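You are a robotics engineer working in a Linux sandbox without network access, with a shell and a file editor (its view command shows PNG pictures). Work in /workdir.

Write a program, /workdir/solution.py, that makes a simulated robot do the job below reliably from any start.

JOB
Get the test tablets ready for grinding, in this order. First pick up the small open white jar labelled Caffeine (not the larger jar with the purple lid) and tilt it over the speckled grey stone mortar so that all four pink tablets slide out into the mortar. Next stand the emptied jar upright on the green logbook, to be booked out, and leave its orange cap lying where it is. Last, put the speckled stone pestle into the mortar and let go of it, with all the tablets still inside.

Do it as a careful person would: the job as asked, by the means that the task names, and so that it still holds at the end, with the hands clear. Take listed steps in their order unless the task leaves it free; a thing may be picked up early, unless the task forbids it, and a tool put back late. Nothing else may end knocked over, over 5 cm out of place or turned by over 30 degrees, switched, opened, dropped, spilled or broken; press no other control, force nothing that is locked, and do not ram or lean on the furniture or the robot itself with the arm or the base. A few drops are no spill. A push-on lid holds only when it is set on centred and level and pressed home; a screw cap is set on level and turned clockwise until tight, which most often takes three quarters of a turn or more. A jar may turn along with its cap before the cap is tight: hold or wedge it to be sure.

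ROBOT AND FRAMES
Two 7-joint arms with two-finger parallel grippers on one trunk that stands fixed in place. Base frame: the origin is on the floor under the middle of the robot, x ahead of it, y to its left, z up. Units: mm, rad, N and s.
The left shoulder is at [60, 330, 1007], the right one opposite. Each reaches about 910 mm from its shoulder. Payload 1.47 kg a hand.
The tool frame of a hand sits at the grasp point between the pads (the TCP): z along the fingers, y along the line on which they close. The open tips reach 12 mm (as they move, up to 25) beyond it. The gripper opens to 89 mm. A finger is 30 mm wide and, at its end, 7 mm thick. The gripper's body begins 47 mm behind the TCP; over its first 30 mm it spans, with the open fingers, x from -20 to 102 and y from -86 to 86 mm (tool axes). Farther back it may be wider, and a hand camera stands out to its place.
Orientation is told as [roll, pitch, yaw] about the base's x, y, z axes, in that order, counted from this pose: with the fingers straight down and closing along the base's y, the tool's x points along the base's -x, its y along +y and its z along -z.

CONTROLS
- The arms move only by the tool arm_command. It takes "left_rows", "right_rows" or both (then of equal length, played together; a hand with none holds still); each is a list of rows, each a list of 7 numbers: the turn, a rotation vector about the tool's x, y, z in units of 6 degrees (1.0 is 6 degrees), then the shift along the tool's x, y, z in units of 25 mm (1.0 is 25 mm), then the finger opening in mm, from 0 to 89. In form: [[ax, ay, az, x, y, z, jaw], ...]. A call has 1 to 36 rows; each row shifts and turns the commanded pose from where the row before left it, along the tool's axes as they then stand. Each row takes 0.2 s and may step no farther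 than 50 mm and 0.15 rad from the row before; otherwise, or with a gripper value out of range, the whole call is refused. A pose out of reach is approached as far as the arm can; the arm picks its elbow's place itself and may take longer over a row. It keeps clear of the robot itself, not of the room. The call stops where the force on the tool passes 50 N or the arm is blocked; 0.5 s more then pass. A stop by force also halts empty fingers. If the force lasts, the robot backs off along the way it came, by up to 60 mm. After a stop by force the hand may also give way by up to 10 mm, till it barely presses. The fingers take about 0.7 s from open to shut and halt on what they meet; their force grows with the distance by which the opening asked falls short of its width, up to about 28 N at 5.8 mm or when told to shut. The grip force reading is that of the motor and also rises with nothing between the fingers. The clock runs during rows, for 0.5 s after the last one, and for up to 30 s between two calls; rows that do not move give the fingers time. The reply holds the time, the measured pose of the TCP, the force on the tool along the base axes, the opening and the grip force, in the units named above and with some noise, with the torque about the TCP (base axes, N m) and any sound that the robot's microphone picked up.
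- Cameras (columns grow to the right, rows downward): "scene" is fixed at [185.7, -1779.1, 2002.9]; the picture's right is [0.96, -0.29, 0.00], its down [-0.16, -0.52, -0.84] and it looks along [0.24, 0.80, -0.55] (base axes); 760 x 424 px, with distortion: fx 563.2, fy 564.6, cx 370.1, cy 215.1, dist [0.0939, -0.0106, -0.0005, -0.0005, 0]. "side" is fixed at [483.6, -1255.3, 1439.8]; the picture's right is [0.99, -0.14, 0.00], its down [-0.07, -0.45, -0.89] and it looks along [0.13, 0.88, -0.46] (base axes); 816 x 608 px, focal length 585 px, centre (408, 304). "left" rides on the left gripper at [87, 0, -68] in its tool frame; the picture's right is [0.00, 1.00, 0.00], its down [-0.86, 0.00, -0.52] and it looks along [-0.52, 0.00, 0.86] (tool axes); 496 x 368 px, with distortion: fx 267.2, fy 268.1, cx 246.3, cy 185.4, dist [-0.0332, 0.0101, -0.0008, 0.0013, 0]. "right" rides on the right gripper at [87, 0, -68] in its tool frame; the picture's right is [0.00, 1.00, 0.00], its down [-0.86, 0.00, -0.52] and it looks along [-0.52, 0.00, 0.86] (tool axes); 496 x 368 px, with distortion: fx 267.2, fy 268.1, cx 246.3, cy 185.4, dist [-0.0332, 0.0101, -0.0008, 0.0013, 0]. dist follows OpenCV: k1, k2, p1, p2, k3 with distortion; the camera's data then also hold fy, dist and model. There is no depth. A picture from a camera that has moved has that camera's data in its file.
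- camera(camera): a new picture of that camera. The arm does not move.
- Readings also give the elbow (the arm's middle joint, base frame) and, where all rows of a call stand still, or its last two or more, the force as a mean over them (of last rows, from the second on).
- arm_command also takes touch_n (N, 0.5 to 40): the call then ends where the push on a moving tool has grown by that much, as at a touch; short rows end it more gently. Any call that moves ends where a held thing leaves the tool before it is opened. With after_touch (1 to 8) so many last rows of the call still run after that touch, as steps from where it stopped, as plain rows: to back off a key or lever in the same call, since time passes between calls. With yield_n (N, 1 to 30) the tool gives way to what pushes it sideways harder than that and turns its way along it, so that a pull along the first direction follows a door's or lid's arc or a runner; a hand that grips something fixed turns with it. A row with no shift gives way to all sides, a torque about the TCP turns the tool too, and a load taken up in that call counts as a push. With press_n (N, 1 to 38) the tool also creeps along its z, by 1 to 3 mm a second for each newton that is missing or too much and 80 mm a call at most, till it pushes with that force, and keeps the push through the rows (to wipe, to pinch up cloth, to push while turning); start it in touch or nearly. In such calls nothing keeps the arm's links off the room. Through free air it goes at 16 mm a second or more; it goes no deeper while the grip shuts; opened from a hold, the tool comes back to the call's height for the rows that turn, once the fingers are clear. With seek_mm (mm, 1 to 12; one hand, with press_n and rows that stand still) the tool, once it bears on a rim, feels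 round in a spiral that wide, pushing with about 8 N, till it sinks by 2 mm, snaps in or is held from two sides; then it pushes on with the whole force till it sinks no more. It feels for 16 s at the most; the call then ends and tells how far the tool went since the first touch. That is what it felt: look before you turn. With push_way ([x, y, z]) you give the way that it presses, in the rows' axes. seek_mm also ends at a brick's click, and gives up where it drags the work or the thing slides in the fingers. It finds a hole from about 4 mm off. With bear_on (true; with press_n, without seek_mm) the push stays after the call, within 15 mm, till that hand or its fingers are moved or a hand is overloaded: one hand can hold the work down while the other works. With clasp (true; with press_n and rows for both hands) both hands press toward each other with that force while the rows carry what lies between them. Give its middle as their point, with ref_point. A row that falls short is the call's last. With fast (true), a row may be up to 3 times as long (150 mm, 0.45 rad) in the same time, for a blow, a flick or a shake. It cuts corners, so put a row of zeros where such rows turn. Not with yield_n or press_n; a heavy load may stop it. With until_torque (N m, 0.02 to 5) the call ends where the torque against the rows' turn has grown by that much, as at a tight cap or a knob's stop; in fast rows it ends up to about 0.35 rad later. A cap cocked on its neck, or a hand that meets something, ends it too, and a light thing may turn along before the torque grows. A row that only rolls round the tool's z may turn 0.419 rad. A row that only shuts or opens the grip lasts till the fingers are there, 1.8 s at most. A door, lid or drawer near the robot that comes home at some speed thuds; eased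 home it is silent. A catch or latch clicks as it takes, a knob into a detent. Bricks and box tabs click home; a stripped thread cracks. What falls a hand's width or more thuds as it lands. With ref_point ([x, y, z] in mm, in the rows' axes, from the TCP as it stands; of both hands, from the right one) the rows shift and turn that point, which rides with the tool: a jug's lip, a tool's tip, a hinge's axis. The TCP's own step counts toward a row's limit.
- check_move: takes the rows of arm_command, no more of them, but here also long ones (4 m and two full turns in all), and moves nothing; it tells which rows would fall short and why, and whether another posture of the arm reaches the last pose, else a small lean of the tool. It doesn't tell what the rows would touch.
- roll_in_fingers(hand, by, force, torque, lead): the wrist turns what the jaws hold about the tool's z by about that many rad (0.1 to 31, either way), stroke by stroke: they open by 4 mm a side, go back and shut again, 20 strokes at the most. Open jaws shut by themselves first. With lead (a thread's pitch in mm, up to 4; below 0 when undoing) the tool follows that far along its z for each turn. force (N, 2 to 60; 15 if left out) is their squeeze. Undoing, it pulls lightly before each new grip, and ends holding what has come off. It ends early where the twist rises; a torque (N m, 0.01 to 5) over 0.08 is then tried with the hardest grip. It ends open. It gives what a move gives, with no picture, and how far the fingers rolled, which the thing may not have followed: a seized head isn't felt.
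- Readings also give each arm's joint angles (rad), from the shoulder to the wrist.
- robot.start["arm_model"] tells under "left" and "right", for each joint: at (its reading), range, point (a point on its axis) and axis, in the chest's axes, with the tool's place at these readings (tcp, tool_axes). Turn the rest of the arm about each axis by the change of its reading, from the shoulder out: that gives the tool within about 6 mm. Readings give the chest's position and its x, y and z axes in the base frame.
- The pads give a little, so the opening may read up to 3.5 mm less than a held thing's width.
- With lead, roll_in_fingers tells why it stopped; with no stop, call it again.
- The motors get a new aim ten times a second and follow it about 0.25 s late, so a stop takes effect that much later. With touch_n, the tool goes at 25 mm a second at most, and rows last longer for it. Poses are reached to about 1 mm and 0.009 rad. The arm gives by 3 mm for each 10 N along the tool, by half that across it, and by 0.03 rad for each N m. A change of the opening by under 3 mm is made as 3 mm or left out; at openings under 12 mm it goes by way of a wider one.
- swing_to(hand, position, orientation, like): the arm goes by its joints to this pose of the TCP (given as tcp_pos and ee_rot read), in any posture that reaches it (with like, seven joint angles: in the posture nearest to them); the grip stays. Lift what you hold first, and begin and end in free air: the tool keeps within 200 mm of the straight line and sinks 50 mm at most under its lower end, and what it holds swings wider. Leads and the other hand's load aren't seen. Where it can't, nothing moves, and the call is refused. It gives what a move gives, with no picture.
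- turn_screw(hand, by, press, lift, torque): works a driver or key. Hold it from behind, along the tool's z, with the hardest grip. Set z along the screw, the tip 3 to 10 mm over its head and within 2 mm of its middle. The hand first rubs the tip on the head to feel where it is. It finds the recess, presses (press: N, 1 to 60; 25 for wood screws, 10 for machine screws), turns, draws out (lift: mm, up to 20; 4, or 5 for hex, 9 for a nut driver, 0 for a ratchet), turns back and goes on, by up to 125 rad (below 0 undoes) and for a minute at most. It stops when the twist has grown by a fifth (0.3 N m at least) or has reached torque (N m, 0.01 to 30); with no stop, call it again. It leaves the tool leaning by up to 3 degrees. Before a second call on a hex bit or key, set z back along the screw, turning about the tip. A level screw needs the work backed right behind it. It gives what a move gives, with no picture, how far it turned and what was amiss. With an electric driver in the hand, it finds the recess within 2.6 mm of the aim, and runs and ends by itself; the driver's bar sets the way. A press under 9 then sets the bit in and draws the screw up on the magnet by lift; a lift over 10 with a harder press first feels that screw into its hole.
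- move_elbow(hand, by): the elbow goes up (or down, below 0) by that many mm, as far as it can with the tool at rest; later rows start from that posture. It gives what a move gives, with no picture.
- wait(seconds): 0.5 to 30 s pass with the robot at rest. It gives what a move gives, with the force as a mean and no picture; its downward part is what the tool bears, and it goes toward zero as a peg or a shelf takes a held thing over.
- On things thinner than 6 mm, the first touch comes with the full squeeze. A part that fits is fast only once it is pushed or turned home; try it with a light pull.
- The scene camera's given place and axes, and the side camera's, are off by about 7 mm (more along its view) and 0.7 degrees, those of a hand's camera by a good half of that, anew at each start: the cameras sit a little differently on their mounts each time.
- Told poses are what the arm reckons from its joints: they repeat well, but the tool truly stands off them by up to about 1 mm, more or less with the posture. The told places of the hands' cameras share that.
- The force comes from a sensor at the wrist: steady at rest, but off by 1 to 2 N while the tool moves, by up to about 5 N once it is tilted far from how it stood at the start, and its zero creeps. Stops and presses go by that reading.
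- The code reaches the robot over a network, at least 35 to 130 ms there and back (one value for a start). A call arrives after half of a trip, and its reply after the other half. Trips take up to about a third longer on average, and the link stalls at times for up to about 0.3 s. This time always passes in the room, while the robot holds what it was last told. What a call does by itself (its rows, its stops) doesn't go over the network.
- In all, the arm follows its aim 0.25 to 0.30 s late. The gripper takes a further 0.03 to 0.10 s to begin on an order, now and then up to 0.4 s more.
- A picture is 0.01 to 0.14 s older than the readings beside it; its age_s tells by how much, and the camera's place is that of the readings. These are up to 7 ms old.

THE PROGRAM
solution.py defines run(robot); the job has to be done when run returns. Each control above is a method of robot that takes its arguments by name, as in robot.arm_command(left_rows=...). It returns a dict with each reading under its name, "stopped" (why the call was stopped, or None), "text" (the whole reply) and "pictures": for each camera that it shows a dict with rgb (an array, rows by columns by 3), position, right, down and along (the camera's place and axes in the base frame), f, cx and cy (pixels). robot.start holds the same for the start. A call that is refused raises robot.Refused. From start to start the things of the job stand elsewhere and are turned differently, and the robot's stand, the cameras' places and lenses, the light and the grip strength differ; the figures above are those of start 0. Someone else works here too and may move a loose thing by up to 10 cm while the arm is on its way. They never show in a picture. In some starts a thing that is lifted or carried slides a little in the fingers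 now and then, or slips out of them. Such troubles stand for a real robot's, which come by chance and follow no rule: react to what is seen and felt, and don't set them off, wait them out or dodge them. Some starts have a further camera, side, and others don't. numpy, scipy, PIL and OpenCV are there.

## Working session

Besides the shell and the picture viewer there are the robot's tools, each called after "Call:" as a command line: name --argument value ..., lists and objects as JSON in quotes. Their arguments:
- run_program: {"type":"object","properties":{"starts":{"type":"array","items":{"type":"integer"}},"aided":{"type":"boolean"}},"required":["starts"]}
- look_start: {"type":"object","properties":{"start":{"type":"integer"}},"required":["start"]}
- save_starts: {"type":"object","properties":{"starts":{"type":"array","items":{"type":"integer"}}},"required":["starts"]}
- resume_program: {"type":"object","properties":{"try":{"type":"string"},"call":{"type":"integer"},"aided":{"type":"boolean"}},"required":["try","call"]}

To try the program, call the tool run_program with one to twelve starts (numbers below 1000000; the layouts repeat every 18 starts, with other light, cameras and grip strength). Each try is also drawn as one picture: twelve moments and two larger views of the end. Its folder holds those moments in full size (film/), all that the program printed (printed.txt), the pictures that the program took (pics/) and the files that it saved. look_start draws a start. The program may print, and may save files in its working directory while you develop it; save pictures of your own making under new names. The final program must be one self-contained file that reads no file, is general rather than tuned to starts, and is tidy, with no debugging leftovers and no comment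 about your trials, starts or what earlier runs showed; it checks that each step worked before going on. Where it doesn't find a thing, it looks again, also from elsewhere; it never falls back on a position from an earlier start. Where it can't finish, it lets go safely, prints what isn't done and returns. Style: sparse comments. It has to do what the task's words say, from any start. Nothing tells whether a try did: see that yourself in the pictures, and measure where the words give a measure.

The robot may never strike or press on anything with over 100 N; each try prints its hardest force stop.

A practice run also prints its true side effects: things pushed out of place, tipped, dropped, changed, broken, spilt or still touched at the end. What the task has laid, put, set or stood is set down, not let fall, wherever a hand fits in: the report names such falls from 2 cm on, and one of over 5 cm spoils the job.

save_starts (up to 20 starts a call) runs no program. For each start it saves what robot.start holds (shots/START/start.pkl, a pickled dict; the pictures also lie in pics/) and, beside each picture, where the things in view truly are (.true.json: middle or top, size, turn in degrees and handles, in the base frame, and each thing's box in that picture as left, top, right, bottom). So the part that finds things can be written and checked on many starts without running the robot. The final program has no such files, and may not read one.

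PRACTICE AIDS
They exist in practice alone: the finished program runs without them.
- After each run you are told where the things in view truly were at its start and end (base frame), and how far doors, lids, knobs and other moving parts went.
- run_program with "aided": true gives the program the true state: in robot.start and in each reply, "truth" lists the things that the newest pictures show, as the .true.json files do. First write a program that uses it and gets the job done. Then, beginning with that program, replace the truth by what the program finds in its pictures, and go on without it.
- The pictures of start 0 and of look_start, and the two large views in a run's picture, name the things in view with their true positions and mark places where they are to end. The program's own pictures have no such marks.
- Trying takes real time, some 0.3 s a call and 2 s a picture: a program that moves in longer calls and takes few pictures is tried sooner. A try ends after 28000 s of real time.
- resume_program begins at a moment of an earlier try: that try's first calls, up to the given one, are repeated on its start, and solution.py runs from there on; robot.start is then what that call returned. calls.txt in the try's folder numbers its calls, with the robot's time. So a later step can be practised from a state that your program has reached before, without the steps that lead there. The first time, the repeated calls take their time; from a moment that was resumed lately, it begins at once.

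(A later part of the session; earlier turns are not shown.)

```bash
cd /workdir && cat build.sh && wc -l src/*.py dev/*.py && cat src/a_geometry.py src/b_vision.py
```

```text
#!/bin/sh
cd /workdir; cat src/a_geometry.py src/b_vision.py src/c_arm.py src/d_job.py > solution.py
for f in "$@"; do cat dev/$f.py >> solution.py; done
python3 -m py_compile solution.py && wc -l solution.py
  163 src/a_geometry.py
  301 src/b_vision.py
  160 src/c_arm.py
  339 src/d_job.py
  145 dev/a_old.py
  146 dev/c_old.py
   14 dev/data.py
   22 dev/e1.py
   36 dev/e2.py
   16 dev/e3.py
   22 dev/e4.py
   23 dev/geo.py
  146 dev/job_aided.py
   12 dev/k1.py
   26 dev/kin0.py
   54 dev/lib0.py
   26 dev/load.py
   10 dev/mont.py
   70 dev/trace.py
 1731 total
"""Pours the tablets into the mortar, stands the jar on the logbook and puts the pestle in the mortar."""
from copy import copy
from itertools import product

import cv2
import numpy as np
from scipy import ndimage
from scipy.spatial.transform import Rotation

rad = np.radians
UP = np.array([0.0, 0.0, 1.0])
MIRROR = np.array([1, -1, 1])
FINGERS_DOWN = np.diag([-1.0, 1.0, -1.0])
LENS, LENS_PITCH = np.array([87.0, 0.0, -68.0]), rad(31)

BENCH = 850.0
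CRUISE = BENCH + 250
BOOK_SIZE, BOOK_TOP = np.array([155.0, 210.0]), BENCH + 13
TABLETS, TABLET_RADIUS = 4, 7.5

# Round things, as (place along the axis, radius).
JAR = np.array([(0, 23), (5, 27), (50, 27), (60, 22.5), (72, 22.5)], float)
MORTAR = np.array([(0, 40), (14, 38), (32, 53), (50, 61), (70, 64), (90, 64)], float)
PESTLE = np.array([(-19.5, 5), (-14, 13.5), (-6, 18.5), (5, 19.5), (30, 16.5), (56, 13.5), (125, 13.5), (131, 9)], float)
BIG_JAR = np.array([(0, 40), (85, 40)], float)
CAP = np.array([(0, 26), (16, 26)], float)
JAR_HEIGHT, JAR_BORE, JAR_FLOOR = 72.0, 19.5, (4.0, 24.0)
MORTAR_HEIGHT, MORTAR_BORE, MORTAR_FLOOR = 90.0, 52.0, 24.0
PESTLE_DROOP = rad(-2.5)


class Setback(Exception):
    """A step did not work out and may be tried again."""


def unit(v):
    return v / np.maximum(np.linalg.norm(v, axis=-1, keepdims=True), 1e-9)


def turn(vector):
    return Rotation.from_rotvec(vector).as_matrix()


def rotvec(matrix):
    return Rotation.from_matrix(matrix).as_rotvec()


def heading(azimuth, rise=0.0):
    return np.array([np.cos(azimuth) * np.cos(rise), np.sin(azimuth) * np.cos(rise), np.sin(rise)])


def azimuth_of(vector):
    return np.arctan2(vector[1], vector[0])


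def tool_axes(azimuth, pitch, roll=0.0):
    """Fingers toward azimuth and pitch below level; without roll the camera is on top."""
    z, x = heading(azimuth, -pitch), heading(azimuth, np.pi / 2 - pitch)
    return np.column_stack([x, np.cross(z, x), z]) @ turn([0, 0, roll])


def pose(position, axes=np.eye(3)):
    position = np.asarray(position, float)
    result = np.tile(np.eye(4), position.shape[:-1] + (1, 1))
    result[..., :3, :3], result[..., :3, 3] = axes, position
    return result


def shifted(start, by):
    return pose(start[..., :3, 3] + by, start[..., :3, :3])


def placed(frame, points):
    return points @ np.swapaxes(frame[..., :3, :3], -1, -2) + frame[..., None, :3, 3]


def between(a, b, count):
    steps = np.arange(1, count + 1)[:, None] / count
    axes = a[:3, :3] @ turn(steps * rotvec(a[:3, :3].T @ b[:3, :3]))
    return list(pose(a[:3, 3] + steps * (b[:3, 3] - a[:3, 3]), axes))


def box(*values):
    return np.array(list(product(*values)), float)


class Solid:
    """A round thing: its profile, the point from which the profile counts, and its axis."""

    def __init__(self, profile, origin, axis=UP):
        self.profile, self.origin, self.axis = profile, np.array(origin, float), unit(np.array(axis, float))
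        self.ends = profile[[0, -1], 0]
        self.middle = self.at(self.ends.mean())
        self.upright = self.axis[2] > 0.9

    def at(self, along):
        return self.origin + along * self.axis

    def radius(self, along):
        return np.interp(along, *self.profile.T)

    def moved(self, frame):
        return Solid(self.profile, placed(frame, self.origin[None])[0], frame[:3, :3] @ self.axis)

    def ring(self, along, radius, count=24):
        first = unit(np.cross(self.axis, np.eye(3)[np.argmin(np.abs(self.axis))]))
        angles = np.arange(count)[:, None] * 2 * np.pi / count
        return self.at(along) + radius * (np.cos(angles) * first + np.sin(angles) * np.cross(self.axis, first))

    def surface(self, count=12, spacing=25):
        places = np.union1d(self.profile[:, 0], np.arange(*self.ends, spacing))
        return np.vstack([self.ring(along, self.radius(along), count) for along in places])

    def posts(self):
        """Upright cylinders (x, y, radius, top) that cover it."""
        if self.upright:
            return [(*self.origin[:2], self.profile[:, 1].max(), self.at(self.ends[1])[2])]
        return [(*self.at(along)[:2], self.radius(along), self.at(along)[2] + self.radius(along))
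                for along in np.linspace(*self.ends, 8)]


def resting(profile, middle=(0, 0), azimuth=None, floor=BENCH):
    """The thing on a level top, upright or lying with its axis toward azimuth."""
    if azimuth is None:
        return Solid(profile, [*middle[:2], floor])
    axis = heading(azimuth, PESTLE_DROOP if profile is PESTLE else 0)
    return Solid(profile, [*(middle[:2] - axis[:2] * profile[[0, -1], 0].mean()), floor + profile[:, 1].max()], axis)


def finger_points(jaw):
    tip, half, knuckle = 24 - 12 * (jaw / 89) ** 2.5, jaw / 2, 52 + 0.41 * jaw
    return np.vstack([box((-15, 0, 15), (half, half + 7), (tip, tip - 20, tip - 40)),
                      box((-10, 10), (half + 16,), (tip - 9, tip - 40)),
                      box((-12, 12), ((knuckle + half + 16) / 2,), (tip - 57,)),
                      box((-12, 12), (knuckle,), (tip - 70, tip - 88))])


def hand_points(jaw):
    """Points on the outside of the hand and its camera, in the tool frame."""
    parts = [finger_points(jaw), box((-58,), (0, 18), (-85, -104, -123)), [(65, 5, -102), (50, 5, -112)]]
    for z, x in ((-50, 25), (-85, 30), (-120, 35), (-155, 38)):
        parts += [box((-x, x), (0, 22, 42), (z,)), [(0, 51, z)]]
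    parts += [box((x,), (0, 13), (z,)) for x, z in ((98, -68), (110, -89), (77, -81), (89, -101))]
    points = np.vstack(parts)
    return np.unique(np.vstack([points, points * MIRROR]), axis=0)


def beside(points, posts):
    return np.hypot(points[..., None, 0] - posts[:, 0], points[..., None, 1] - posts[:, 1]) - posts[:, 2]


def clearance(points, posts):
    """Distance of each point from the nearest post."""
    side, over = beside(points, posts), points[..., None, 2] - posts[:, 3]
    return (np.hypot(np.maximum(side, 0), np.maximum(over, 0)) + np.minimum(np.maximum(side, over), 0)).min(-1)


def shortfall(points, posts, margin):
    """How far each set of points has to rise to keep the margin from the posts."""
    limit = posts[:, 3] + margin - 8 * np.maximum(beside(points, posts) - margin, 0)
    return (limit.max(-1) - points[..., 2]).max(-1)


CELL = 2.0
GRID = np.stack(np.meshgrid(np.arange(380, 1100, CELL), np.arange(-900, 750, CELL), indexing="ij"), -1)
# Colours, as ranges of hue and of chroma.
GREEN, PURPLE, ORANGE, PINK = (100, 140, 0.25, 0.8), (-105, -70, 0.35, 0.9), (25, 47, 0.8, 2.0), (-17, 23, 0.14, 0.45)


def blur(image, sigma):
    return cv2.GaussianBlur(image.astype(np.float32), (0, 0), sigma)


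def sample(image, pixels):
    """Values at the pixels, NaN outside the image."""
    pixels = np.array(pixels, np.float32, ndmin=3)
    return cv2.remap(image.astype(np.float32), pixels, None, cv2.INTER_LINEAR, borderValue=np.nan)


def fill(shape, pieces):
    """Mask of the convex hulls of several sets of pixels."""
    mask = np.zeros(shape, np.uint8)
    for piece in pieces:
        corners = np.round(16 * np.clip(piece, -5000, 5000)).astype(np.int32)
        cv2.fillConvexPoly(mask, cv2.convexHull(corners), 1, shift=4)
    return mask > 0


def footprint(offsets):
    half = int(np.abs(offsets[:, :2]).max() / CELL) + 12
    return fill((2 * half + 1,) * 2, [offsets[:, 1::-1] / CELL + half])


def average(layer, mask):
    kernel = (mask / mask.sum()).astype(np.float32)
    return cv2.filter2D(np.nan_to_num(layer.astype(np.float32)), -1, kernel, borderType=cv2.BORDER_CONSTANT)


def coverage(plan, mask):
    return average(plan, mask) / np.maximum(average(np.isfinite(plan), mask), 0.55)


def merged(plans):
    seen = np.isfinite(plans).sum(0)
    return np.where(seen, np.nansum(plans, 0) / np.maximum(seen, 1), np.nan)


class View:
    """A hand camera's picture, free of distortion and colour cast."""

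    def __init__(self, picture):
        self.eye = np.array(picture["position"], float)
        self.axes = np.array([picture["right"], picture["down"], picture["along"]], float)
        self.focal = np.array([picture["f"], picture.get("fy", picture["f"])])
        self.centre = np.array([picture["cx"], picture["cy"]])
        self.shape = picture["rgb"].shape[:2]
        lens = np.vstack([np.column_stack([np.diag(self.focal), self.centre]), UP])
        source = cv2.initUndistortRectifyMap(lens, np.array(picture.get("dist", [0.0] * 5)), None, lens,
                                             self.shape[::-1], cv2.CV_32FC1)
        rgb = np.log(cv2.remap(picture["rgb"].astype(np.float32), *source, cv2.INTER_LINEAR,
                               borderMode=cv2.BORDER_REPLICATE) + 8)
        light = rgb.mean(2)
        self.light = light - np.percentile(light, 35)
        tint, cast = blur(rgb - light[..., None], 1), np.zeros(3)
        for share in (70, 50):
            apart = np.linalg.norm(tint - cast, axis=2)
            cast = np.median(tint[apart <= np.percentile(apart, share)], axis=0)
        red, green, blue = np.moveaxis(tint - cast, 2, 0)
        self.hue = np.degrees(np.arctan2(0.866 * (green - blue), red - (green + blue) / 2))
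        self.chroma = np.linalg.norm(tint - cast, axis=2)
        self.hidden = np.zeros(self.shape, bool)

    def project(self, points):
        local = (points - self.eye) @ self.axes.T
        return local[..., :2] / np.maximum(local[..., 2:], 5) * self.focal + self.centre

    def rays(self, pixels):
        return np.insert((pixels - self.centre) / self.focal, 2, 1, axis=-1) @ self.axes

    def without(self, *bodies):
        """The same view, with these sets of points hiding what is behind them."""
        view = copy(self)
        mask = fill(self.shape, [self.project(body) for body in bodies])
        view.hidden = self.hidden | ndimage.binary_dilation(mask, iterations=5)
        return view

    def in_sight(self, points):
        return sample(self.hidden, self.project(points))[0] == 0

    def colour(self, first, last, least, most):
        return (self.hue > first) & (self.hue < last) & (self.chroma > least) & (self.chroma < most)

    def plan(self, image, height):
        """The image as it would lie on a level plane, NaN where that is out of sight."""
        return sample(np.where(self.hidden, np.nan, image), self.project(np.insert(GRID, 2, height, axis=-1)))

    def material(self, profile, height):
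        """Plan of how much each place looks like the jar's white plastic, or like speckled stone."""
        grey = self.plan(np.clip((0.2 - self.chroma) / 0.08, 0, 1), height)
        light = np.nan_to_num(self.plan(self.light, height))
        if profile is JAR:
            return grey * np.clip(light - 0.3, 0, 1)
        levels = np.clip(70 * (light + 1), 0, 255).astype(np.uint8)
        speckle = blur(cv2.absdiff(levels, cv2.medianBlur(levels, 9)), 1.5) / 70
        return grey * np.clip((speckle - 0.05) / 0.06, 0, 1)

    def edges(self, solid):
        """Points on the solid's visible edges, with the way in the picture from its material to the plain side."""
        rings = [self.project(solid.ring(along, radius, 40)) for along, radius in solid.profile]
        covered = fill(self.shape, [np.vstack(pair) for pair in zip(rings, rings[1:])])
        if covered.sum() < 100:
            return np.zeros((0, 3)), np.zeros((0, 2))
        borders = cv2.findContours(covered.astype(np.uint8), cv2.RETR_EXTERNAL, cv2.CHAIN_APPROX_NONE)[0]
        border = ndimage.gaussian_filter1d(max(borders, key=len)[:, 0].astype(float), 2, axis=0, mode="wrap")
        border += 0.5 * unit(border - border.mean(0))
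        rays = self.rays(border[np.linspace(0, len(border), 100, endpoint=False).astype(int)])
        skin = solid.surface(24, 6)
        nearest = skin[np.argmax(unit(rays) @ unit(skin - self.eye).T, axis=1)]
        loops = [self.eye + rays * ((nearest - self.eye) @ self.axes[2])[:, None]]
        if solid.profile is JAR and unit(self.eye - solid.at(JAR_HEIGHT)) @ solid.axis > 0.25:
            loops += [solid.ring(JAR_HEIGHT, JAR_BORE, 50), solid.ring(*JAR_FLOOR, 50)]
        points, normals = [], []
        for index, loop in enumerate(loops):
            pixels = self.project(loop)
            normal = unit((np.roll(pixels, 1, 0) - np.roll(pixels, -1, 0))[:, ::-1] * [1, -1])
            normal *= np.sign(np.sum(normal * (pixels - pixels.mean(0)))) * (-1 if index else 1)
            seen = sample(self.hidden, [pixels + 3 * normal, pixels - 3 * normal]).sum(0) == 0
            if index == 2:
                sight = self.eye - loop
                passing = loop + sight * ((JAR_HEIGHT - JAR_FLOOR[0]) / (sight @ solid.axis))[:, None]
                seen &= np.linalg.norm(passing - solid.at(JAR_HEIGHT), axis=1) < JAR_BORE - 2
            points.append(loop[seen])
            normals.append(normal[seen])
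        return np.vstack(points), np.vstack(normals)

    def fit(self, solid, shifts, spins=(), about=None):
        """Moves the solid onto its edges, by about these shifts and spins at most; also tells how well they match."""
        moves = np.array([(*shift, 0, 0, 0) for shift in shifts] + [(0, 0, 0, *spin) for spin in spins])
        count = {3: 9, 4: 7}.get(len(moves), 5)
        trials = box(*[np.linspace(-1, 1, count)] * len(moves)) @ moves
        spacing = 2 * np.linalg.norm(moves, axis=1).max() / (count - 1)
        while True:
            points, normals = self.edges(solid)
            if len(points) < 25:
                return solid, 0.0
            pivot, axes = solid.middle if about is None else solid.at(about), turn(trials[:, 3:])
            frames = pose(pivot + trials[:, :3] - axes @ pivot, axes)
            blurred = 0.55 * spacing * self.focal[0] / np.linalg.norm(points.mean(0) - self.eye)
            width = max(blurred, 1.5)
            light, pixels = blur(self.light, 0.4 * width), self.project(placed(frames, points))
            inside, outside, beyond = (sample(light, pixels + k * width * normals) for k in (-1, 1, 2.5))
            step = inside - outside if solid.profile is JAR else np.abs(inside - outside)
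            scores = np.nan_to_num(np.tanh(step / 0.3) - 0.6 * np.tanh(np.abs(outside - beyond) / 0.3)).mean(1)
            solid = solid.moved(frames[np.argmax(scores)])
            if blurred < 0.8:
                return solid, scores.max()
            trials, spacing = trials * np.repeat([0.5, 0.7], 3), spacing * 0.5

    def tablets(self, ring):
        """How many tablets show through a ring of points."""
        pink = self.colour(*PINK) & fill(self.shape, [self.project(ring)]) & ~self.hidden
        radius = TABLET_RADIUS * self.focal[0] / (np.linalg.norm(ring.mean(0) - self.eye) + 55)
        left, count = (blur(pink, 1) > 0.5).astype(np.uint8), 0
        while True:
            depth = cv2.distanceTransform(left, cv2.DIST_L2, 5)
            if depth.max() < 0.3 * radius:
                return count
            cv2.circle(left, cv2.minMaxLoc(depth)[3], round(1.15 * radius), 0, -1)
            count += 1


def likeness(plan, solid):
    """For each place of the solid's middle, how much fuller its footprint is than the ground round it."""
    inside = footprint(solid.surface(24) - solid.middle)
    around = coverage(plan, ndimage.binary_dilation(inside, iterations=9) & ~ndimage.binary_dilation(inside, iterations=3))
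    if solid.profile is JAR and solid.upright:
        lip = footprint(solid.ring(0, JAR_BORE + 3) - solid.origin)
        mouth = ndimage.binary_erosion(lip, iterations=3)
        return coverage(plan, lip & ~mouth) - (around + coverage(plan, mouth)) / 2
    return coverage(plan, inside) - around


def candidates(views, profile, azimuths, count):
    """The likeliest poses of a resting thing."""
    poses = [resting(profile, azimuth=azimuth) for azimuth in azimuths]
    height = poses[0].at(poses[0].ends[1])[2] if poses[0].upright else poses[0].middle[2]
    plan = merged([view.material(profile, height) for view in views])
    scores = np.stack([likeness(plan, solid) for solid in poses], -1)
    best = scores.max(-1)
    peaks = map(tuple, np.argwhere((best == ndimage.maximum_filter(best, 25)) & (best > 0.15)))
    for cell in sorted(peaks, key=lambda cell: -best[cell])[:count]:
        azimuth = azimuths[np.argmax(scores[cell])]
        for way in [None] if azimuth is None else [azimuth, azimuth + np.pi]:
            yield resting(profile, GRID[cell], way)


def find_patch(views, colour, height, outlines, near):
    """Place, outline and share seen of the coloured patch that agrees best with the views."""
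    plan = 2 * merged([view.plan(view.colour(*colour), height) for view in views]) - 1
    scores = np.stack([average(plan, footprint(outline)) for outline in outlines], -1)
    pull = 0 if near is None else 1e-4 * np.linalg.norm(GRID - near[:2], axis=-1, keepdims=True)
    *cell, index = np.unravel_index(np.argmax(scores - pull), scores.shape)
    return GRID[tuple(cell)], outlines[index], scores[(*cell, index)]


class Scene:
    """Where the things on the bench are, as last seen."""

    LYING = rad(np.arange(0, 180, 15))
    # Profile, ways of resting and least match of the edges.
    KINDS = {"mortar": (MORTAR, [[None]], 0.5), "jar": (JAR, [[None], LYING], 0.4), "pestle": (PESTLE, [LYING], 0.52)}

    def __init__(self, views):
        self.things, self.book = {}, None
        bright = merged([view.plan(view.light > 0.4, BENCH) for view in views])
        profile = np.nansum(bright, 1) / np.maximum(np.isfinite(bright).sum(1), 100)
        self.edge = GRID[np.argmax(profile[:150] - profile[6:156]) + 3, 0, 0]
        self.find_book(views, 0.6)
        self.find_lids(views)
        for name in self.KINDS:
            self.search(name, views)
        self.clutter = self.map_clutter(views)

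    def __contains__(self, name):
        return self.book is not None if name == "logbook" else name in self.things

    def find_book(self, views, least):
        corners = box((-0.5, 0.5), (-0.5, 0.5), (0,)) * [*BOOK_SIZE, 0]
        outlines = [corners @ turn(azimuth * UP) for azimuth in rad(np.arange(0, 180, 6))]
        place, outline, share = find_patch(views, GREEN, BOOK_TOP, outlines, None if self.book is None else self.book.mean(0))
        if share > least:
            self.book = outline + [*place, BOOK_TOP]
        return share > least

    def find_lids(self, views):
        for name, profile, colour in (("big jar", BIG_JAR, PURPLE), ("cap", CAP, ORANGE)):
            disc = Solid(profile, np.zeros(3)).ring(0, profile[0, 1])
            place, _, share = find_patch(views, colour, BENCH + profile[-1, 0] - 8, [disc], None)
            if share > 0.6:
                self.things[name] = resting(profile, place)

    def map_clutter(self, views):
        """Plan of the distance from whatever else stands out on the bench."""
        known = [thing.surface() for thing in self.things.values()] + ([] if self.book is None else [self.book])
        plan = merged([view.without(*known).plan((view.light > 0.5) | (view.chroma > 0.25), BENCH + 5) for view in views])
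        taken = ndimage.binary_opening((plan > 0.7) & (GRID[..., 0] > self.edge + 20), iterations=3)
        return CELL * ndimage.distance_transform_edt(~taken)

    def from_clutter(self, points):
        cells = np.moveaxis((points[..., :2] - GRID[0, 0]) / CELL, -1, 0)
        return ndimage.map_coordinates(self.clutter, cells, order=0, mode="nearest")

    def inside_book(self, point):
        if self.book is None:
            return -np.inf
        return cv2.pointPolygonTest(cv2.convexHull(self.book[:, :2].astype(np.float32)), point[:2].tolist(), True)

    def floor(self, point):
        return BOOK_TOP if self.inside_book(point) > 0 else BENCH

    def settle(self, solid, view):
        """Fits a resting thing. The camera's place is least sure along its view, so the fit may slide that way."""
        def grounded(thing):
            rest = resting(thing.profile, thing.middle, None if thing.upright else 0, self.floor(thing.middle))
            return thing.moved(pose(ray * (rest.origin - thing.origin)[2] / ray[2]))

        ray = unit(solid.middle - view.eye)
        found, match = view.fit(grounded(solid), [*12 * np.eye(3)[:2], 5 * ray], [] if solid.upright else [rad(9) * UP])
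        return grounded(found), match

    def unobscured(self, name, view):
        return view.without(self.things["mortar"].surface()) if name == "pestle" and "mortar" in self.things else view

    def search(self, name, views):
        profile, ways, best = self.KINDS[name]
        views = [self.unobscured(name, view) for view in views]
        self.things.pop(name, None)
        for azimuths in ways:
            for guess in candidates(views, profile, azimuths, 5):
                seeing = [view for view in views if view.in_sight(guess.surface()).mean() > 0.5]
                seeing.sort(key=lambda view: np.linalg.norm(guess.middle - view.eye))
                if not seeing or guess.middle[0] < self.edge - 20:
                    continue
                fits, matches = zip(*(self.settle(guess, view) for view in seeing[:2]))
                match = (max(matches) + np.mean(matches)) / 2
                if match > best:
                    best, self.things[name] = match, fits[int(matches[-1] > matches[0] + 0.15)]
            if name in self.things:
                return True
        return False

    def track(self, name, view, least=None):
        """Brings a thing's place up to date, if it is still about where it was."""
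        found, match = self.settle(self.things[name], self.unobscured(name, view))
        if match > (least or self.KINDS[name][2]):
            self.things[name] = found
            return True
        return False

    def posts(self, *but):
        posts = [post for name, thing in self.things.items() if name not in but for post in thing.posts()]
        return np.array(posts + [(0, 0, 1, 0)], float)
```

```bash
cd /workdir && cat src/c_arm.py src/d_job.py
```

```text
def way_in(grasp):
    """The poses that lead to a grasp: high up, above it, near it and at it."""
    near = shifted(grasp, 23 * UP - 50 * grasp[:3, 2])
    above = shifted(near, 100 * UP - 20 * grasp[:3, 2])
    return [shifted(above, max(CRUISE - above[2, 3], 0) * UP - 20 * grasp[:3, 2]), above, near, grasp]


class Arm:
    """One arm: its kinematics, its moves and what it holds."""

    def __init__(self, robot, hand):
        self.robot, self.hand = robot, hand
        model = robot.start["arm_model"][hand]
        chest = pose(robot.start["chest position"], np.array(robot.start["chest axes"]).T)
        self.zero = np.array(model["at"])
        self.low, self.high = np.array(model["range"]).T
        self.points = placed(chest, np.array(model["point"]))
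        self.axes = unit(np.array(model["axis"]) @ chest[:3, :3].T)
        self.tool = chest @ pose(model["tcp"], turn(rotvec(np.array(model["tool_axes"]).T)))
        self.jaw, self.load, self.load_gap, self.lens_error = 89.0, None, 0.0, np.zeros(3)
        self.read(robot.start)

    def read(self, reply):
        axes = Rotation.from_euler("xyz", reply[f"{self.hand}_ee_rot"]).as_matrix() @ FINGERS_DOWN
        self.pose = pose(reply[f"{self.hand}_tcp_pos"], axes)
        self.position, self.facing = self.pose[:3, 3], azimuth_of(axes[:, 2])
        self.joints = np.array(reply[f"{self.hand}_joint angles"])
        self.gap = reply[f"{self.hand}_finger_gap"]
        if self.load and self.gap < self.load_gap - 14:
            self.load = None
            raise Setback("the load slipped out of the fingers")
        return reply.get("stopped")

    def bearing(self, point):
        return azimuth_of(point - self.points[0])

    def held(self):
        return self.load.moved(self.pose)

    def body(self):
        return np.vstack([hand_points(self.gap), self.load.surface()])

    def forward(self, joints):
        """Tool poses, joint points and joint axes for a batch of postures."""
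        frame = pose(np.zeros((len(joints), 3)))
        points, axes = [], []
        for point, axis, angle in zip(self.points, self.axes, (joints - self.zero).T):
            points.append(frame[:, :3, :3] @ point + frame[:, :3, 3])
            axes.append(frame[:, :3, :3] @ axis)
            turned = turn(np.outer(angle, axis))
            frame = frame @ pose(point - turned @ point, turned)
        return frame @ self.tool, np.stack(points, 1), np.stack(axes, 1)

    def solve(self, goals, joints, rounds):
        for _ in range(rounds):
            tool, points, axes = self.forward(joints)
            miss = np.hstack([(goals - tool)[:, :3, 3] / 300, rotvec(goals[:, :3, :3] @ tool[:, :3, :3].swapaxes(1, 2))])
            effect = np.concatenate([np.cross(axes, tool[:, None, :3, 3] - points) / 300, axes], 2)
            step = (effect @ np.linalg.solve(effect.swapaxes(1, 2) @ effect + 3e-4 * np.eye(6), miss[..., None]))[..., 0]
            step /= np.maximum(1, np.abs(step).max(1, keepdims=True) / 0.3)
            joints = np.clip(joints + step, self.low, self.high)
        return joints, np.linalg.norm(miss, axis=1)

    def postures(self, goals, swivel=0.0):
        """An elbow-up posture for each goal, with the elbow leaning to one side by swivel."""
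        seeds = np.tile([0, 0.4, 0, 1.7, 0, 0.6, 0.0], (len(goals), 1))
        seeds[:, 0] = [self.bearing(goal[:3, 3] - 200 * goal[:3, 2]) for goal in goals]
        seeds[:, 0] = seeds[:, 0] * np.sign(self.axes[0, 2]) + swivel
        seeds[:, 2] = -swivel
        for _ in range(2):
            twist = rotvec(self.forward(seeds)[0][:, :3, :3].swapaxes(1, 2) @ goals[:, :3, :3])[:, 2]
            seeds[:, 6] += twist * np.sign(self.axes[6] @ self.tool[:3, 2])
        seeds[:, 6] = np.clip(seeds[:, 6], -2.9, 2.9)
        return self.solve(goals, seeds, 30)[0]

    def rate(self, paths, joints, posts, body):
        """Cost of following each path from its posture: joint travel, joint limits and lack of room."""
        travel, miss = np.zeros((2, len(paths)))
        slack, room = np.full((2, len(paths)), np.inf)
        for goals in paths.swapaxes(0, 1):
            before = joints
            joints, error = self.solve(goals, joints, 5)
            travel, miss = travel + np.abs(joints - before).max(1), np.maximum(miss, error)
            slack = np.min([slack, (joints - self.low).min(1), (self.high - joints).min(1), joints[:, 3] - 0.45], axis=0)
            _, points, axes = self.forward(joints)
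            wrist, forearm = points[:, 4], unit(points[:, 4] - points[:, 3])
            links = np.stack([points[:, 3], wrist, wrist - 150 * forearm, wrist + 65 * axes[:, 5], wrist - 65 * axes[:, 5],
                              goals[:, :3, 3] - 190 * goals[:, :3, 2], goals[:, :3, 3] - 260 * goals[:, :3, 2]], 1)
            hand = placed(goals, body)
            room = np.min([room, clearance(hand, posts).min(1), 5 * (hand[..., 2].min(1) - BENCH),
                           clearance(links, posts).min(1) - 48, links[..., 2].min(1) - BENCH - 48], axis=0)
        cost = travel + 20 * np.maximum(0.2 - slack, 0) + 0.03 * np.maximum(22 - room, 0) ** 2
        return np.where((miss < 0.01) & (room > 3), cost, np.inf)

    def choose(self, paths, costs, posts, body):
        """The cheapest of the paths that the arm can follow from where it is."""
        costs = costs + self.rate(np.array(paths), np.tile(self.joints, (len(paths), 1)), posts, body)
        for index in np.argsort(costs)[:10]:
            if np.isfinite(costs[index]) and self.reaches(paths[index]):
                return list(paths[index])
        raise Setback(f"the {self.hand} arm has no clear way")

    def rows(self, path, stride, swivel):
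        rows, now = [], self.pose
        for goal in path:
            step = np.linalg.inv(now) @ goal
            count = max(np.linalg.norm(step[:3, 3]) / stride, np.linalg.norm(rotvec(step[:3, :3])) / swivel, 1)
            for stop in between(now, goal, int(np.ceil(count))):
                step, now = np.linalg.inv(now) @ stop, stop
                rows.append([*(rotvec(step[:3, :3]) / rad(6)).tolist(), *(step[:3, 3] / 25).tolist(), self.jaw])
        return rows

    def reaches(self, path):
        rows = self.rows(path[::-1][::len(path) // 37 + 1][::-1], 4000, 4)
        try:
            return "fall short" not in self.robot.check_move(**{f"{self.hand}_rows": rows})["text"]
        except self.robot.Refused:
            return False

    def follow(self, path, stride=35.0, swivel=0.145, leeway=8.0, **feel):
        """Moves along the poses; tells whether a touch, if asked to feel for one, ended the move."""
        rows = self.rows(path, stride, swivel)
        for first in range(0, len(rows), 36):
            stopped = self.read(self.robot.arm_command(**{f"{self.hand}_rows": rows[first:first + 36]}, **feel))
            if stopped and feel and "as much as was asked" in stopped:
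                return True
            if stopped:
                raise Setback(f"the {self.hand} arm was {stopped.split(';')[0]}")
        if np.linalg.norm(self.position - path[-1][:3, 3]) > leeway:
            raise Setback(f"the {self.hand} arm fell short")
        return False

    def swing(self, goal, like=None):
        like = self.postures(goal[None])[0] if like is None else like
        if np.abs(like - self.joints).max() < 0.1 and np.allclose(goal[:3, 3], self.position, atol=5):
            return True
        angles = Rotation.from_matrix(goal[:3, :3] @ FINGERS_DOWN).as_euler("xyz")
        try:
            return not self.read(self.robot.swing_to(hand=self.hand, position=goal[:3, 3].tolist(),
                                                     orientation=angles.tolist(), like=like.tolist()))
        except self.robot.Refused:
            return False

    def rise(self):
        """Takes the empty hand back and up, clear of everything on the bench."""
        if self.position[2] < CRUISE - 30:
            self.follow(way_in(self.pose)[-2::-1], leeway=np.inf)

    def set_jaw(self, opening):
        self.jaw, self.load = float(opening), None
        self.read(self.robot.arm_command(**{f"{self.hand}_rows": [[0, 0, 0, 0, 0, 0, self.jaw]]}))

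    def grip(self, thing, width):
        self.set_jaw(0)
        if abs(self.gap + 1.5 - width) > 6:
            raise Setback(f"the fingers closed to {self.gap} mm on a thing of {width:.0f} mm")
        local = thing.moved(np.linalg.inv(self.pose))
        self.load, self.load_gap = Solid(thing.profile, local.origin * [1, 0, 1], local.axis * [1, 0, 1]), self.gap


def viewpoint(x, y):
    axes = tool_axes(0, rad(47))
    return pose([x, y, BENCH + 440] - axes @ LENS, axes)


def grasp_on(thing, along, pitch, spin, floor):
    """Tool pose across a thing, with the camera toward the end of its axis and the hand clear of the floor."""
    if thing.upright:
        across = heading(spin)
    else:
        across = turn(spin * thing.axis) @ unit(thing.axis[2] * thing.axis - UP)
    x, z = np.sin(pitch) * across + np.cos(pitch) * thing.axis, np.cos(pitch) * across - np.sin(pitch) * thing.axis
    grasp = pose(thing.at(along), np.column_stack([x, np.cross(z, x), z]))
    lowest = placed(grasp, finger_points(2 * thing.radius(along)) * [[[1, 1, 1]], [MIRROR]])[..., 2].min()
    return shifted(grasp, max(floor + 3 - lowest, 0) * z / z[2])


def lip(jar):
    """The point of the mouth over which things slide out."""
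    down = jar.axis[2] * jar.axis - UP
    return jar.at(JAR_HEIGHT) + JAR_BORE * (down if jar.axis[2] > 0 else unit(down))


def envelope(heights):
    """A smooth course that is nowhere under the given heights."""
    return ndimage.uniform_filter1d(ndimage.maximum_filter1d(heights, 3), 3, mode="nearest")


class Job:
    # Place of the grip along the thing, and the opening of the fingers round it.
    GRIPS = {"jar": (36.0, 74.0), "pestle": (62.0, 52.0)}

    def __init__(self, robot):
        self.robot, self.scene = robot, None
        self.left, self.right = Arm(robot, "left"), Arm(robot, "right")

    def picture(self, arm):
        return View(self.robot.camera(camera=arm.hand)["pictures"][arm.hand])

    def look(self, arm, check_grip=False):
        """A new view past the fingers and their load."""
        view = self.picture(arm)
        if check_grip:
            self.measure_grip(arm, view)
        bodies = [placed(arm.pose, finger_points(arm.gap) * side) for side in (1, MIRROR)]
        if arm.load:
            bodies.append(arm.held().surface() - arm.pose[:3, :3] @ arm.lens_error)
        return view.without(*bodies)

    def measure_grip(self, arm, view):
        """Finds how far the load has slid and turned between the fingers."""
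        view, (x, y, z) = copy(view), arm.pose[:3, :3].T
        view.eye = view.eye + arm.pose[:3, :3] @ arm.lens_error
        found = arm.held()
        for _ in range(2):
            if found.profile is JAR:
                found, match = view.fit(found, [16 * x, 3 * y, 16 * z], [rad(16) * y], JAR_HEIGHT)
            else:
                found, match = view.fit(found, [16 * found.axis, 3 * y, 2 * z], [rad(16) * y], -arm.load.origin @ arm.load.axis)
            if match > 0.55:
                break
        if match > 0.4:
            arm.load = found.moved(np.linalg.inv(arm.pose))

    def park(self, arm):
        arm.rise()
        arm.swing(viewpoint(450, 450 if arm is self.left else -450))

    def survey(self, *needed):
        """Looks over the bench, from other places too if a needed thing does not show."""
        for arm in (self.left, self.right):
            arm.rise()
            arm.set_jaw(89)
        for x, aside in ((580, 0), (700, 100), (520, -100)):
            views = []
            for arm, y in ((self.right, -300), (self.left, 400), (self.left, 170), (self.right, -560), (self.right, -40)):
                if y == -560:
                    self.park(self.left)
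                arm.swing(viewpoint(x, y + aside))
                views.append(self.look(arm))
            self.scene = Scene(views)
            missing = [name for name in needed if name not in self.scene]
            if not missing:
                return
        raise Setback(f"the {missing[0]} is nowhere to be seen")

    def line_up(self, arm, name):
        """Brings the open hand above a thing; gives the pitch and spin of the best grasp that it can reach."""
        thing, (along, jaw) = self.scene.things[name], self.GRIPS[name]
        hand, posts, floor = hand_points(jaw), self.scene.posts(name), self.scene.floor(thing.middle)
        usual, pitches = (26, (26, 31, 37, 45, 55, 65)) if name == "jar" else (5, (-20, -10, 0, 10, 20, 30))
        ahead, spins = (arm.bearing(thing.origin), range(-80, 81, 5)) if thing.upright else (0, range(-16, 17, 8))
        options = []
        for pitch, spin in product(pitches, spins):
            choice = rad(pitch), ahead + rad(spin)
            way = way_in(grasp_on(thing, along, *choice, floor))
            path = np.array(way[:2] + between(*way[1:3], 3) + between(*way[2:], 4) + between(way[3], shifted(way[3], 100 * UP), 3))
            points = placed(path[4:], hand)
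            room, clutter = clearance(points, posts).min(), self.scene.from_clutter(points[points[..., 2] < BENCH + 90]).min()
            cost = abs(pitch - usual) / (5 if name == "jar" else 12) + abs(spin) / (40 if thing.upright else 4)
            cost += 0.15 * max(20 - clutter, 0)
            if room > 3:
                options.append((cost + 0.03 * max(22 - room, 0) ** 2, cost, choice, path))
        options = sorted(options, key=lambda option: option[0])[:60]
        if options:
            _, costs, choices, paths = zip(*options * 3)
            paths, swivels = np.array(paths), np.repeat([0, -0.9, 0.9], len(options))
            postures = arm.postures(paths[:, 0], swivels)
            costs = costs + np.abs(swivels) + arm.rate(paths, postures, posts, hand)
            for index in np.argsort(costs)[:8]:
                if np.isfinite(costs[index]) and arm.swing(paths[index, 0], postures[index]) and arm.reaches(paths[index]):
                    arm.follow(paths[index, 1:2])
                    return choices[index]
        raise Setback(f"the {arm.hand} hand cannot get at the {name}")

    def drift(self, arm, name, least=None):
        """Looks at a thing again; tells how far it is from where it was, mostly across its axis."""
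        before, view = self.scene.things[name], self.look(arm)
        if not self.scene.track(name, view, least):
            self.scene.search(name, [view])
            return np.inf
        after = self.scene.things[name]
        moves = np.array([after.at(along) - before.at(along) for along in before.ends])
        return np.linalg.norm(moves - 0.7 * np.outer(moves @ before.axis, before.axis), axis=1).max()

    def reach_round(self, arm, name):
        """Puts the open fingers round a thing and gives its pose, unless it was moved in the meantime."""
        choice = self.line_up(arm, name)
        if self.drift(arm, name) > 18:
            return None
        thing = self.scene.things[name]
        near, grasp = way_in(grasp_on(thing, self.GRIPS[name][0], *choice, self.scene.floor(thing.middle)))[2:]
        arm.follow([near])
        if self.drift(arm, name, 0.35) > 7 or arm.follow([grasp], touch_n=6) or self.drift(arm, name, 0.3) > 9:
            return None
        return thing

    def pick_up(self, arm, name):
        along, jaw = self.GRIPS[name]
        self.park(self.left if arm is self.right else self.right)
        arm.set_jaw(jaw)
        for _ in range(5):
            if name not in self.scene:
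                break
            thing = self.reach_round(arm, name)
            if thing:
                arm.grip(thing, 2 * thing.radius(along))
                del self.scene.things[name]
                seen, match = self.picture(arm).fit(arm.held(), 9 * arm.pose[:3, :3].T)
                arm.lens_error = (arm.held().origin - seen.origin) @ arm.pose[:3, :3] * (match > 0.35)
                arm.follow([shifted(arm.pose, 25 * UP)], stride=13)
                self.look(arm, check_grip=True)
                return
            arm.rise()
        raise Setback(f"the {name} was not where it had been seen")

    def carry(self, arm, spot, rise, back=0.0, depth=0.0, margin=14.0):
        """Carries the load low over the bench and away from its edge, till its axis has the given rise and its
        origin is by back short of the spot. From there the hand has to be able to sink by depth."""
        held, body, posts = arm.held(), arm.body(), self.scene.posts()
        steps = np.linspace(0, 1, 21)[:, None]
        tilt = unit(np.cross(held.axis, UP)) * (rise - np.arcsin(held.axis[2]))
        tilted = turn(steps ** 2 * tilt) @ arm.pose[:3, :3]
        aside = unit(np.cross(spot - held.origin, UP))
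        paths, costs = [], []
        for yaw, bow in product(rad(np.arange(-270, 271, 15)), (0, -50, 50, -110, 110)):
            axes = turn(steps * yaw * UP) @ tilted
            facing = azimuth_of(axes[-1, :, 2])
            askew = np.arccos(np.cos(facing - arm.bearing(spot))) * (held.profile is JAR)
            if askew > rad(100):
                continue
            track = held.origin + steps * (spot - back * heading(facing) - held.origin) + bow * np.sin(np.pi * steps) * aside
            track[:-1, 2] = 0
            path = pose(track - axes @ arm.load.origin, axes)
            points = placed(path, body)
            lift = np.maximum(shortfall(points, posts, margin), BOOK_TOP + 10 - points[..., 2].min(1)) + track[:, 2]
            track[:, 2], path[-1, 2, 3] = envelope(np.maximum(lift, track[:, 2])), path[-1, 2, 3] - track[-1, 2]
            path[:, 2, 3] += track[:, 2]
            end = shifted(path[-1], (spot[2] - track[-1, 2]) * UP)
            paths.append([*path, end, shifted(end, -depth * UP)])
            brink = np.maximum(self.scene.edge + 90 - track[:, 0], 0)
            costs.append(askew + abs(bow) / 150 + (track[:, 2].mean() - BENCH) / 30 + (brink.mean() + brink.max()) / 40
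                         + 0.1 * max(45 - self.scene.from_clutter(track).min(), 0))
        into = ["mortar"] * (held.profile is PESTLE and depth > 50)
        arm.follow(arm.choose(paths, np.array(costs), self.scene.posts(*into), hand_points(arm.gap))[:-1], stride=30)

    def let_go(self, arm, floor, leeway):
        """Lowers the load till it rests on something at about the floor's height, and takes the hand away."""
        for force in (3, 6):
            above = arm.held().surface()[:, 2].min() - floor
            touched = arm.follow([shifted(arm.pose, -(above + 15) * UP)], stride=5, touch_n=force)
            if touched and arm.held().surface()[:, 2].min() < floor + leeway:
                held = arm.held()
                arm.set_jaw(arm.gap + 17)
                arm.rise()
                return held
        raise Setback("the load did not come to rest where it should")

    def put_aside(self, arm):
        """Sets the load down on a free part of the bench."""
        held, scene = arm.held(), self.scene
        spots = box(scene.edge + np.arange(90, 220, 20), held.origin[1] + np.arange(-300, 301, 20), (BENCH,))
        room = np.min([beside(spots, scene.posts()).min(1), scene.from_clutter(spots),
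                       [60 - scene.inside_book(spot) for spot in spots]], axis=0)
        spot = spots[np.argmin(np.linalg.norm(spots - held.origin, axis=1) + 5 * np.maximum(130 - room, 0))]
        if held.profile is JAR:
            self.carry(arm, spot + 25 * UP, np.pi / 2, depth=22)
        else:
            self.carry(arm, spot + 45 * UP, PESTLE_DROOP, depth=22)
        self.let_go(arm, self.scene.floor(spot), 25)

    def find_again(self, arm, name):
        """Makes sure that a thing is in view and at rest."""
        for _ in range(3):
            if name in self.scene and self.drift(arm, name) < 12:
                return
        raise Setback(f"the {name} is not where it had been seen")

    def pouring_path(self, arm, azimuth, roll, level, tilt):
        """Rolls the jar over with its lip above the mortar's middle, then levels the hand till the jar has the tilt."""
        mortar, first = self.scene.things["mortar"], -np.arcsin(arm.pose[2, 2])
        pitches = np.arange(level, rad(-25), rad(-1))
        tilts = np.arccos([(tool_axes(azimuth, pitch, roll) @ arm.load.axis)[2] for pitch in pitches])
        last = pitches[np.argmin(np.abs(tilts - tilt))]
        axes = [tool_axes(azimuth, first + t * (level - first), t * roll) for t in np.linspace(0, 1, 19)]
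        axes += [tool_axes(azimuth, pitch, roll) for pitch in np.linspace(level, last, 9)[1:]]
        jars = [arm.load.moved(pose(np.zeros(3), turned)) for turned in axes]
        tilts = np.arccos([jar.axis[2] for jar in jars])
        # Late in the pour the camera has to pass outside the rim.
        back = np.interp(tilts, rad([128, 152]), [4, 14])[:, None] * heading(azimuth)
        path = pose(mortar.at(MORTAR_HEIGHT) - back - [lip(jar) for jar in jars], axes)
        lift = envelope(np.maximum(shortfall(placed(path, arm.body()), np.array(mortar.posts()), 11), 10))
        cost = lift[tilts > min(rad(100), tilts.max() - 0.01)].mean() / 4 + 40 * abs(tilts[-1] - tilt)
        return between(arm.pose, shifted(path[0], lift[0] * UP), 4) + list(shifted(path, lift[:, None] * UP))[1:], cost

    def pour(self, arm, tilt):
        for _ in range(3):
            self.carry(arm, self.scene.things["mortar"].at(MORTAR_HEIGHT + 22), np.pi / 2, back=105)
            self.look(arm, check_grip=True)
            self.find_again(arm, "mortar")
            mortar = self.scene.things["mortar"]
            if np.linalg.norm((arm.held().origin + 105 * heading(arm.facing) - mortar.origin)[:2]) > 25:
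                continue
            options = product(arm.bearing(mortar.origin) + rad([-30, -15, 0, 15, 30, 45]),
                              rad([-178, -168, -155, 155, 168, 178]), rad([60, 45, 30]))
            paths, costs = zip(*(self.pouring_path(arm, *option, tilt) for option in options))
            path = arm.choose(paths, np.array(costs), self.scene.posts(), arm.body())
            if self.drift(arm, "mortar") < 5:
                break
        else:
            raise Setback("the mortar does not stay in its place")
        sliding = np.argmax([arm.load.moved(stop).axis[2] < -0.1 for stop in path])
        arm.follow(path[:sliding])
        arm.follow(path[sliding:], swivel=0.06)
        arm.read(self.robot.wait(seconds=0.8))
        arm.follow(path[:2:-1])

    def inspect(self, arm):
        """Looks into the jar and the mortar; tells how many tablets show in each."""
        mortar = self.scene.things["mortar"]
        axes = tool_axes(arm.facing, -np.arcsin(arm.pose[2, 2]) + rad(32))
        lookout = pose(mortar.at(MORTAR_HEIGHT) - 72 * heading(arm.facing) - axes @ LENS * [1, 1, 0], axes)
        arm.follow([shifted(lookout, (BENCH + MORTAR_HEIGHT + 20 - placed(lookout, arm.body())[:, 2].min()) * UP)])
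        view = self.look(arm, check_grip=True)
        in_mortar = view.tablets(mortar.ring(MORTAR_HEIGHT, MORTAR_BORE + 8))
        view.hidden[:] = False
        jar = arm.held().moved(pose(-arm.pose[:3, :3] @ arm.lens_error))
        return view.tablets(jar.ring(JAR_HEIGHT, JAR_BORE + 1)), in_mortar

    def pour_tablets(self):
        arm = self.right
        self.pick_up(arm, "jar")
        for tilt in rad([152, 160, 165]):
            along, pitch = -arm.load.origin @ arm.load.axis, np.arcsin(-arm.load.axis[2])
            if not (15 < along < 54 and rad(8) < pitch < rad(43)):
                raise Setback("the jar is held too badly to pour from")
            self.pour(arm, tilt)
            in_jar, in_mortar = self.inspect(arm)
            if not in_jar:
                if in_mortar < TABLETS:
                    print(f"The jar is empty; {in_mortar} tablets can be told apart in the mortar.")
                return
        raise Setback("tablets stay in the jar")

    def stand_jar(self):
        arm, scene = self.right, self.scene
        if not arm.load:
            self.pick_up(arm, "jar")
        for _ in range(4):
            spot = scene.book.mean(0)
            self.carry(arm, spot + 14 * UP, np.pi / 2, depth=14)
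            if not scene.find_book([self.look(arm, check_grip=True)], 0.12):
                raise Setback("the logbook is not where it had been seen")
            if scene.inside_book(arm.held().origin) > 50 and arm.held().axis[2] > np.cos(rad(6)):
                break
        scene.things["jar"] = resting(JAR, self.let_go(arm, BOOK_TOP, 8).origin, floor=BOOK_TOP)
        view = self.look(arm)
        if not (scene.track("jar", view) and scene.find_book([view], 0.4) and scene.inside_book(scene.things["jar"].origin) > 27):
            raise Setback("the jar does not stand on the logbook")

    def put_pestle(self):
        arm = self.left
        self.pick_up(arm, "pestle")
        for _ in range(3):
            mortar = self.scene.things["mortar"]
            self.carry(arm, mortar.at(MORTAR_HEIGHT + 50), rad(62), back=9, depth=95, margin=25)
            view = self.look(arm, check_grip=True)
            break
        self.let_go(arm, BENCH + MORTAR_FLOOR, 28)
        self.look(arm)

    def free_hands(self):
        for arm in (self.left, self.right):
            if arm.load:
                self.put_aside(arm)
            arm.rise()


def run(robot):
    job = Job(robot)
    steps = [(job.pour_tablets, ("jar", "mortar"), "the tablets are not all in the mortar"),
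             (job.stand_jar, ("jar", "logbook"), "the jar does not stand on the logbook"),
             (job.put_pestle, ("pestle", "mortar"), "the pestle is not in the mortar")]
    fresh, setbacks = False, 0
    while steps and setbacks < 8:
        step, needed, _ = steps[0]
        try:
            if not fresh:
                job.free_hands()
                job.survey(*needed)
            fresh = True
            step()
            steps.pop(0)
        except (Setback, robot.Refused) as setback:
            print(f"Setback: {setback}.")
            fresh, setbacks = False, setbacks + 1
    job.park(job.left)
    job.park(job.right)
    print("Not done: " + "; ".join(undone for *_, undone in steps) + "." if steps else "Done.")
```

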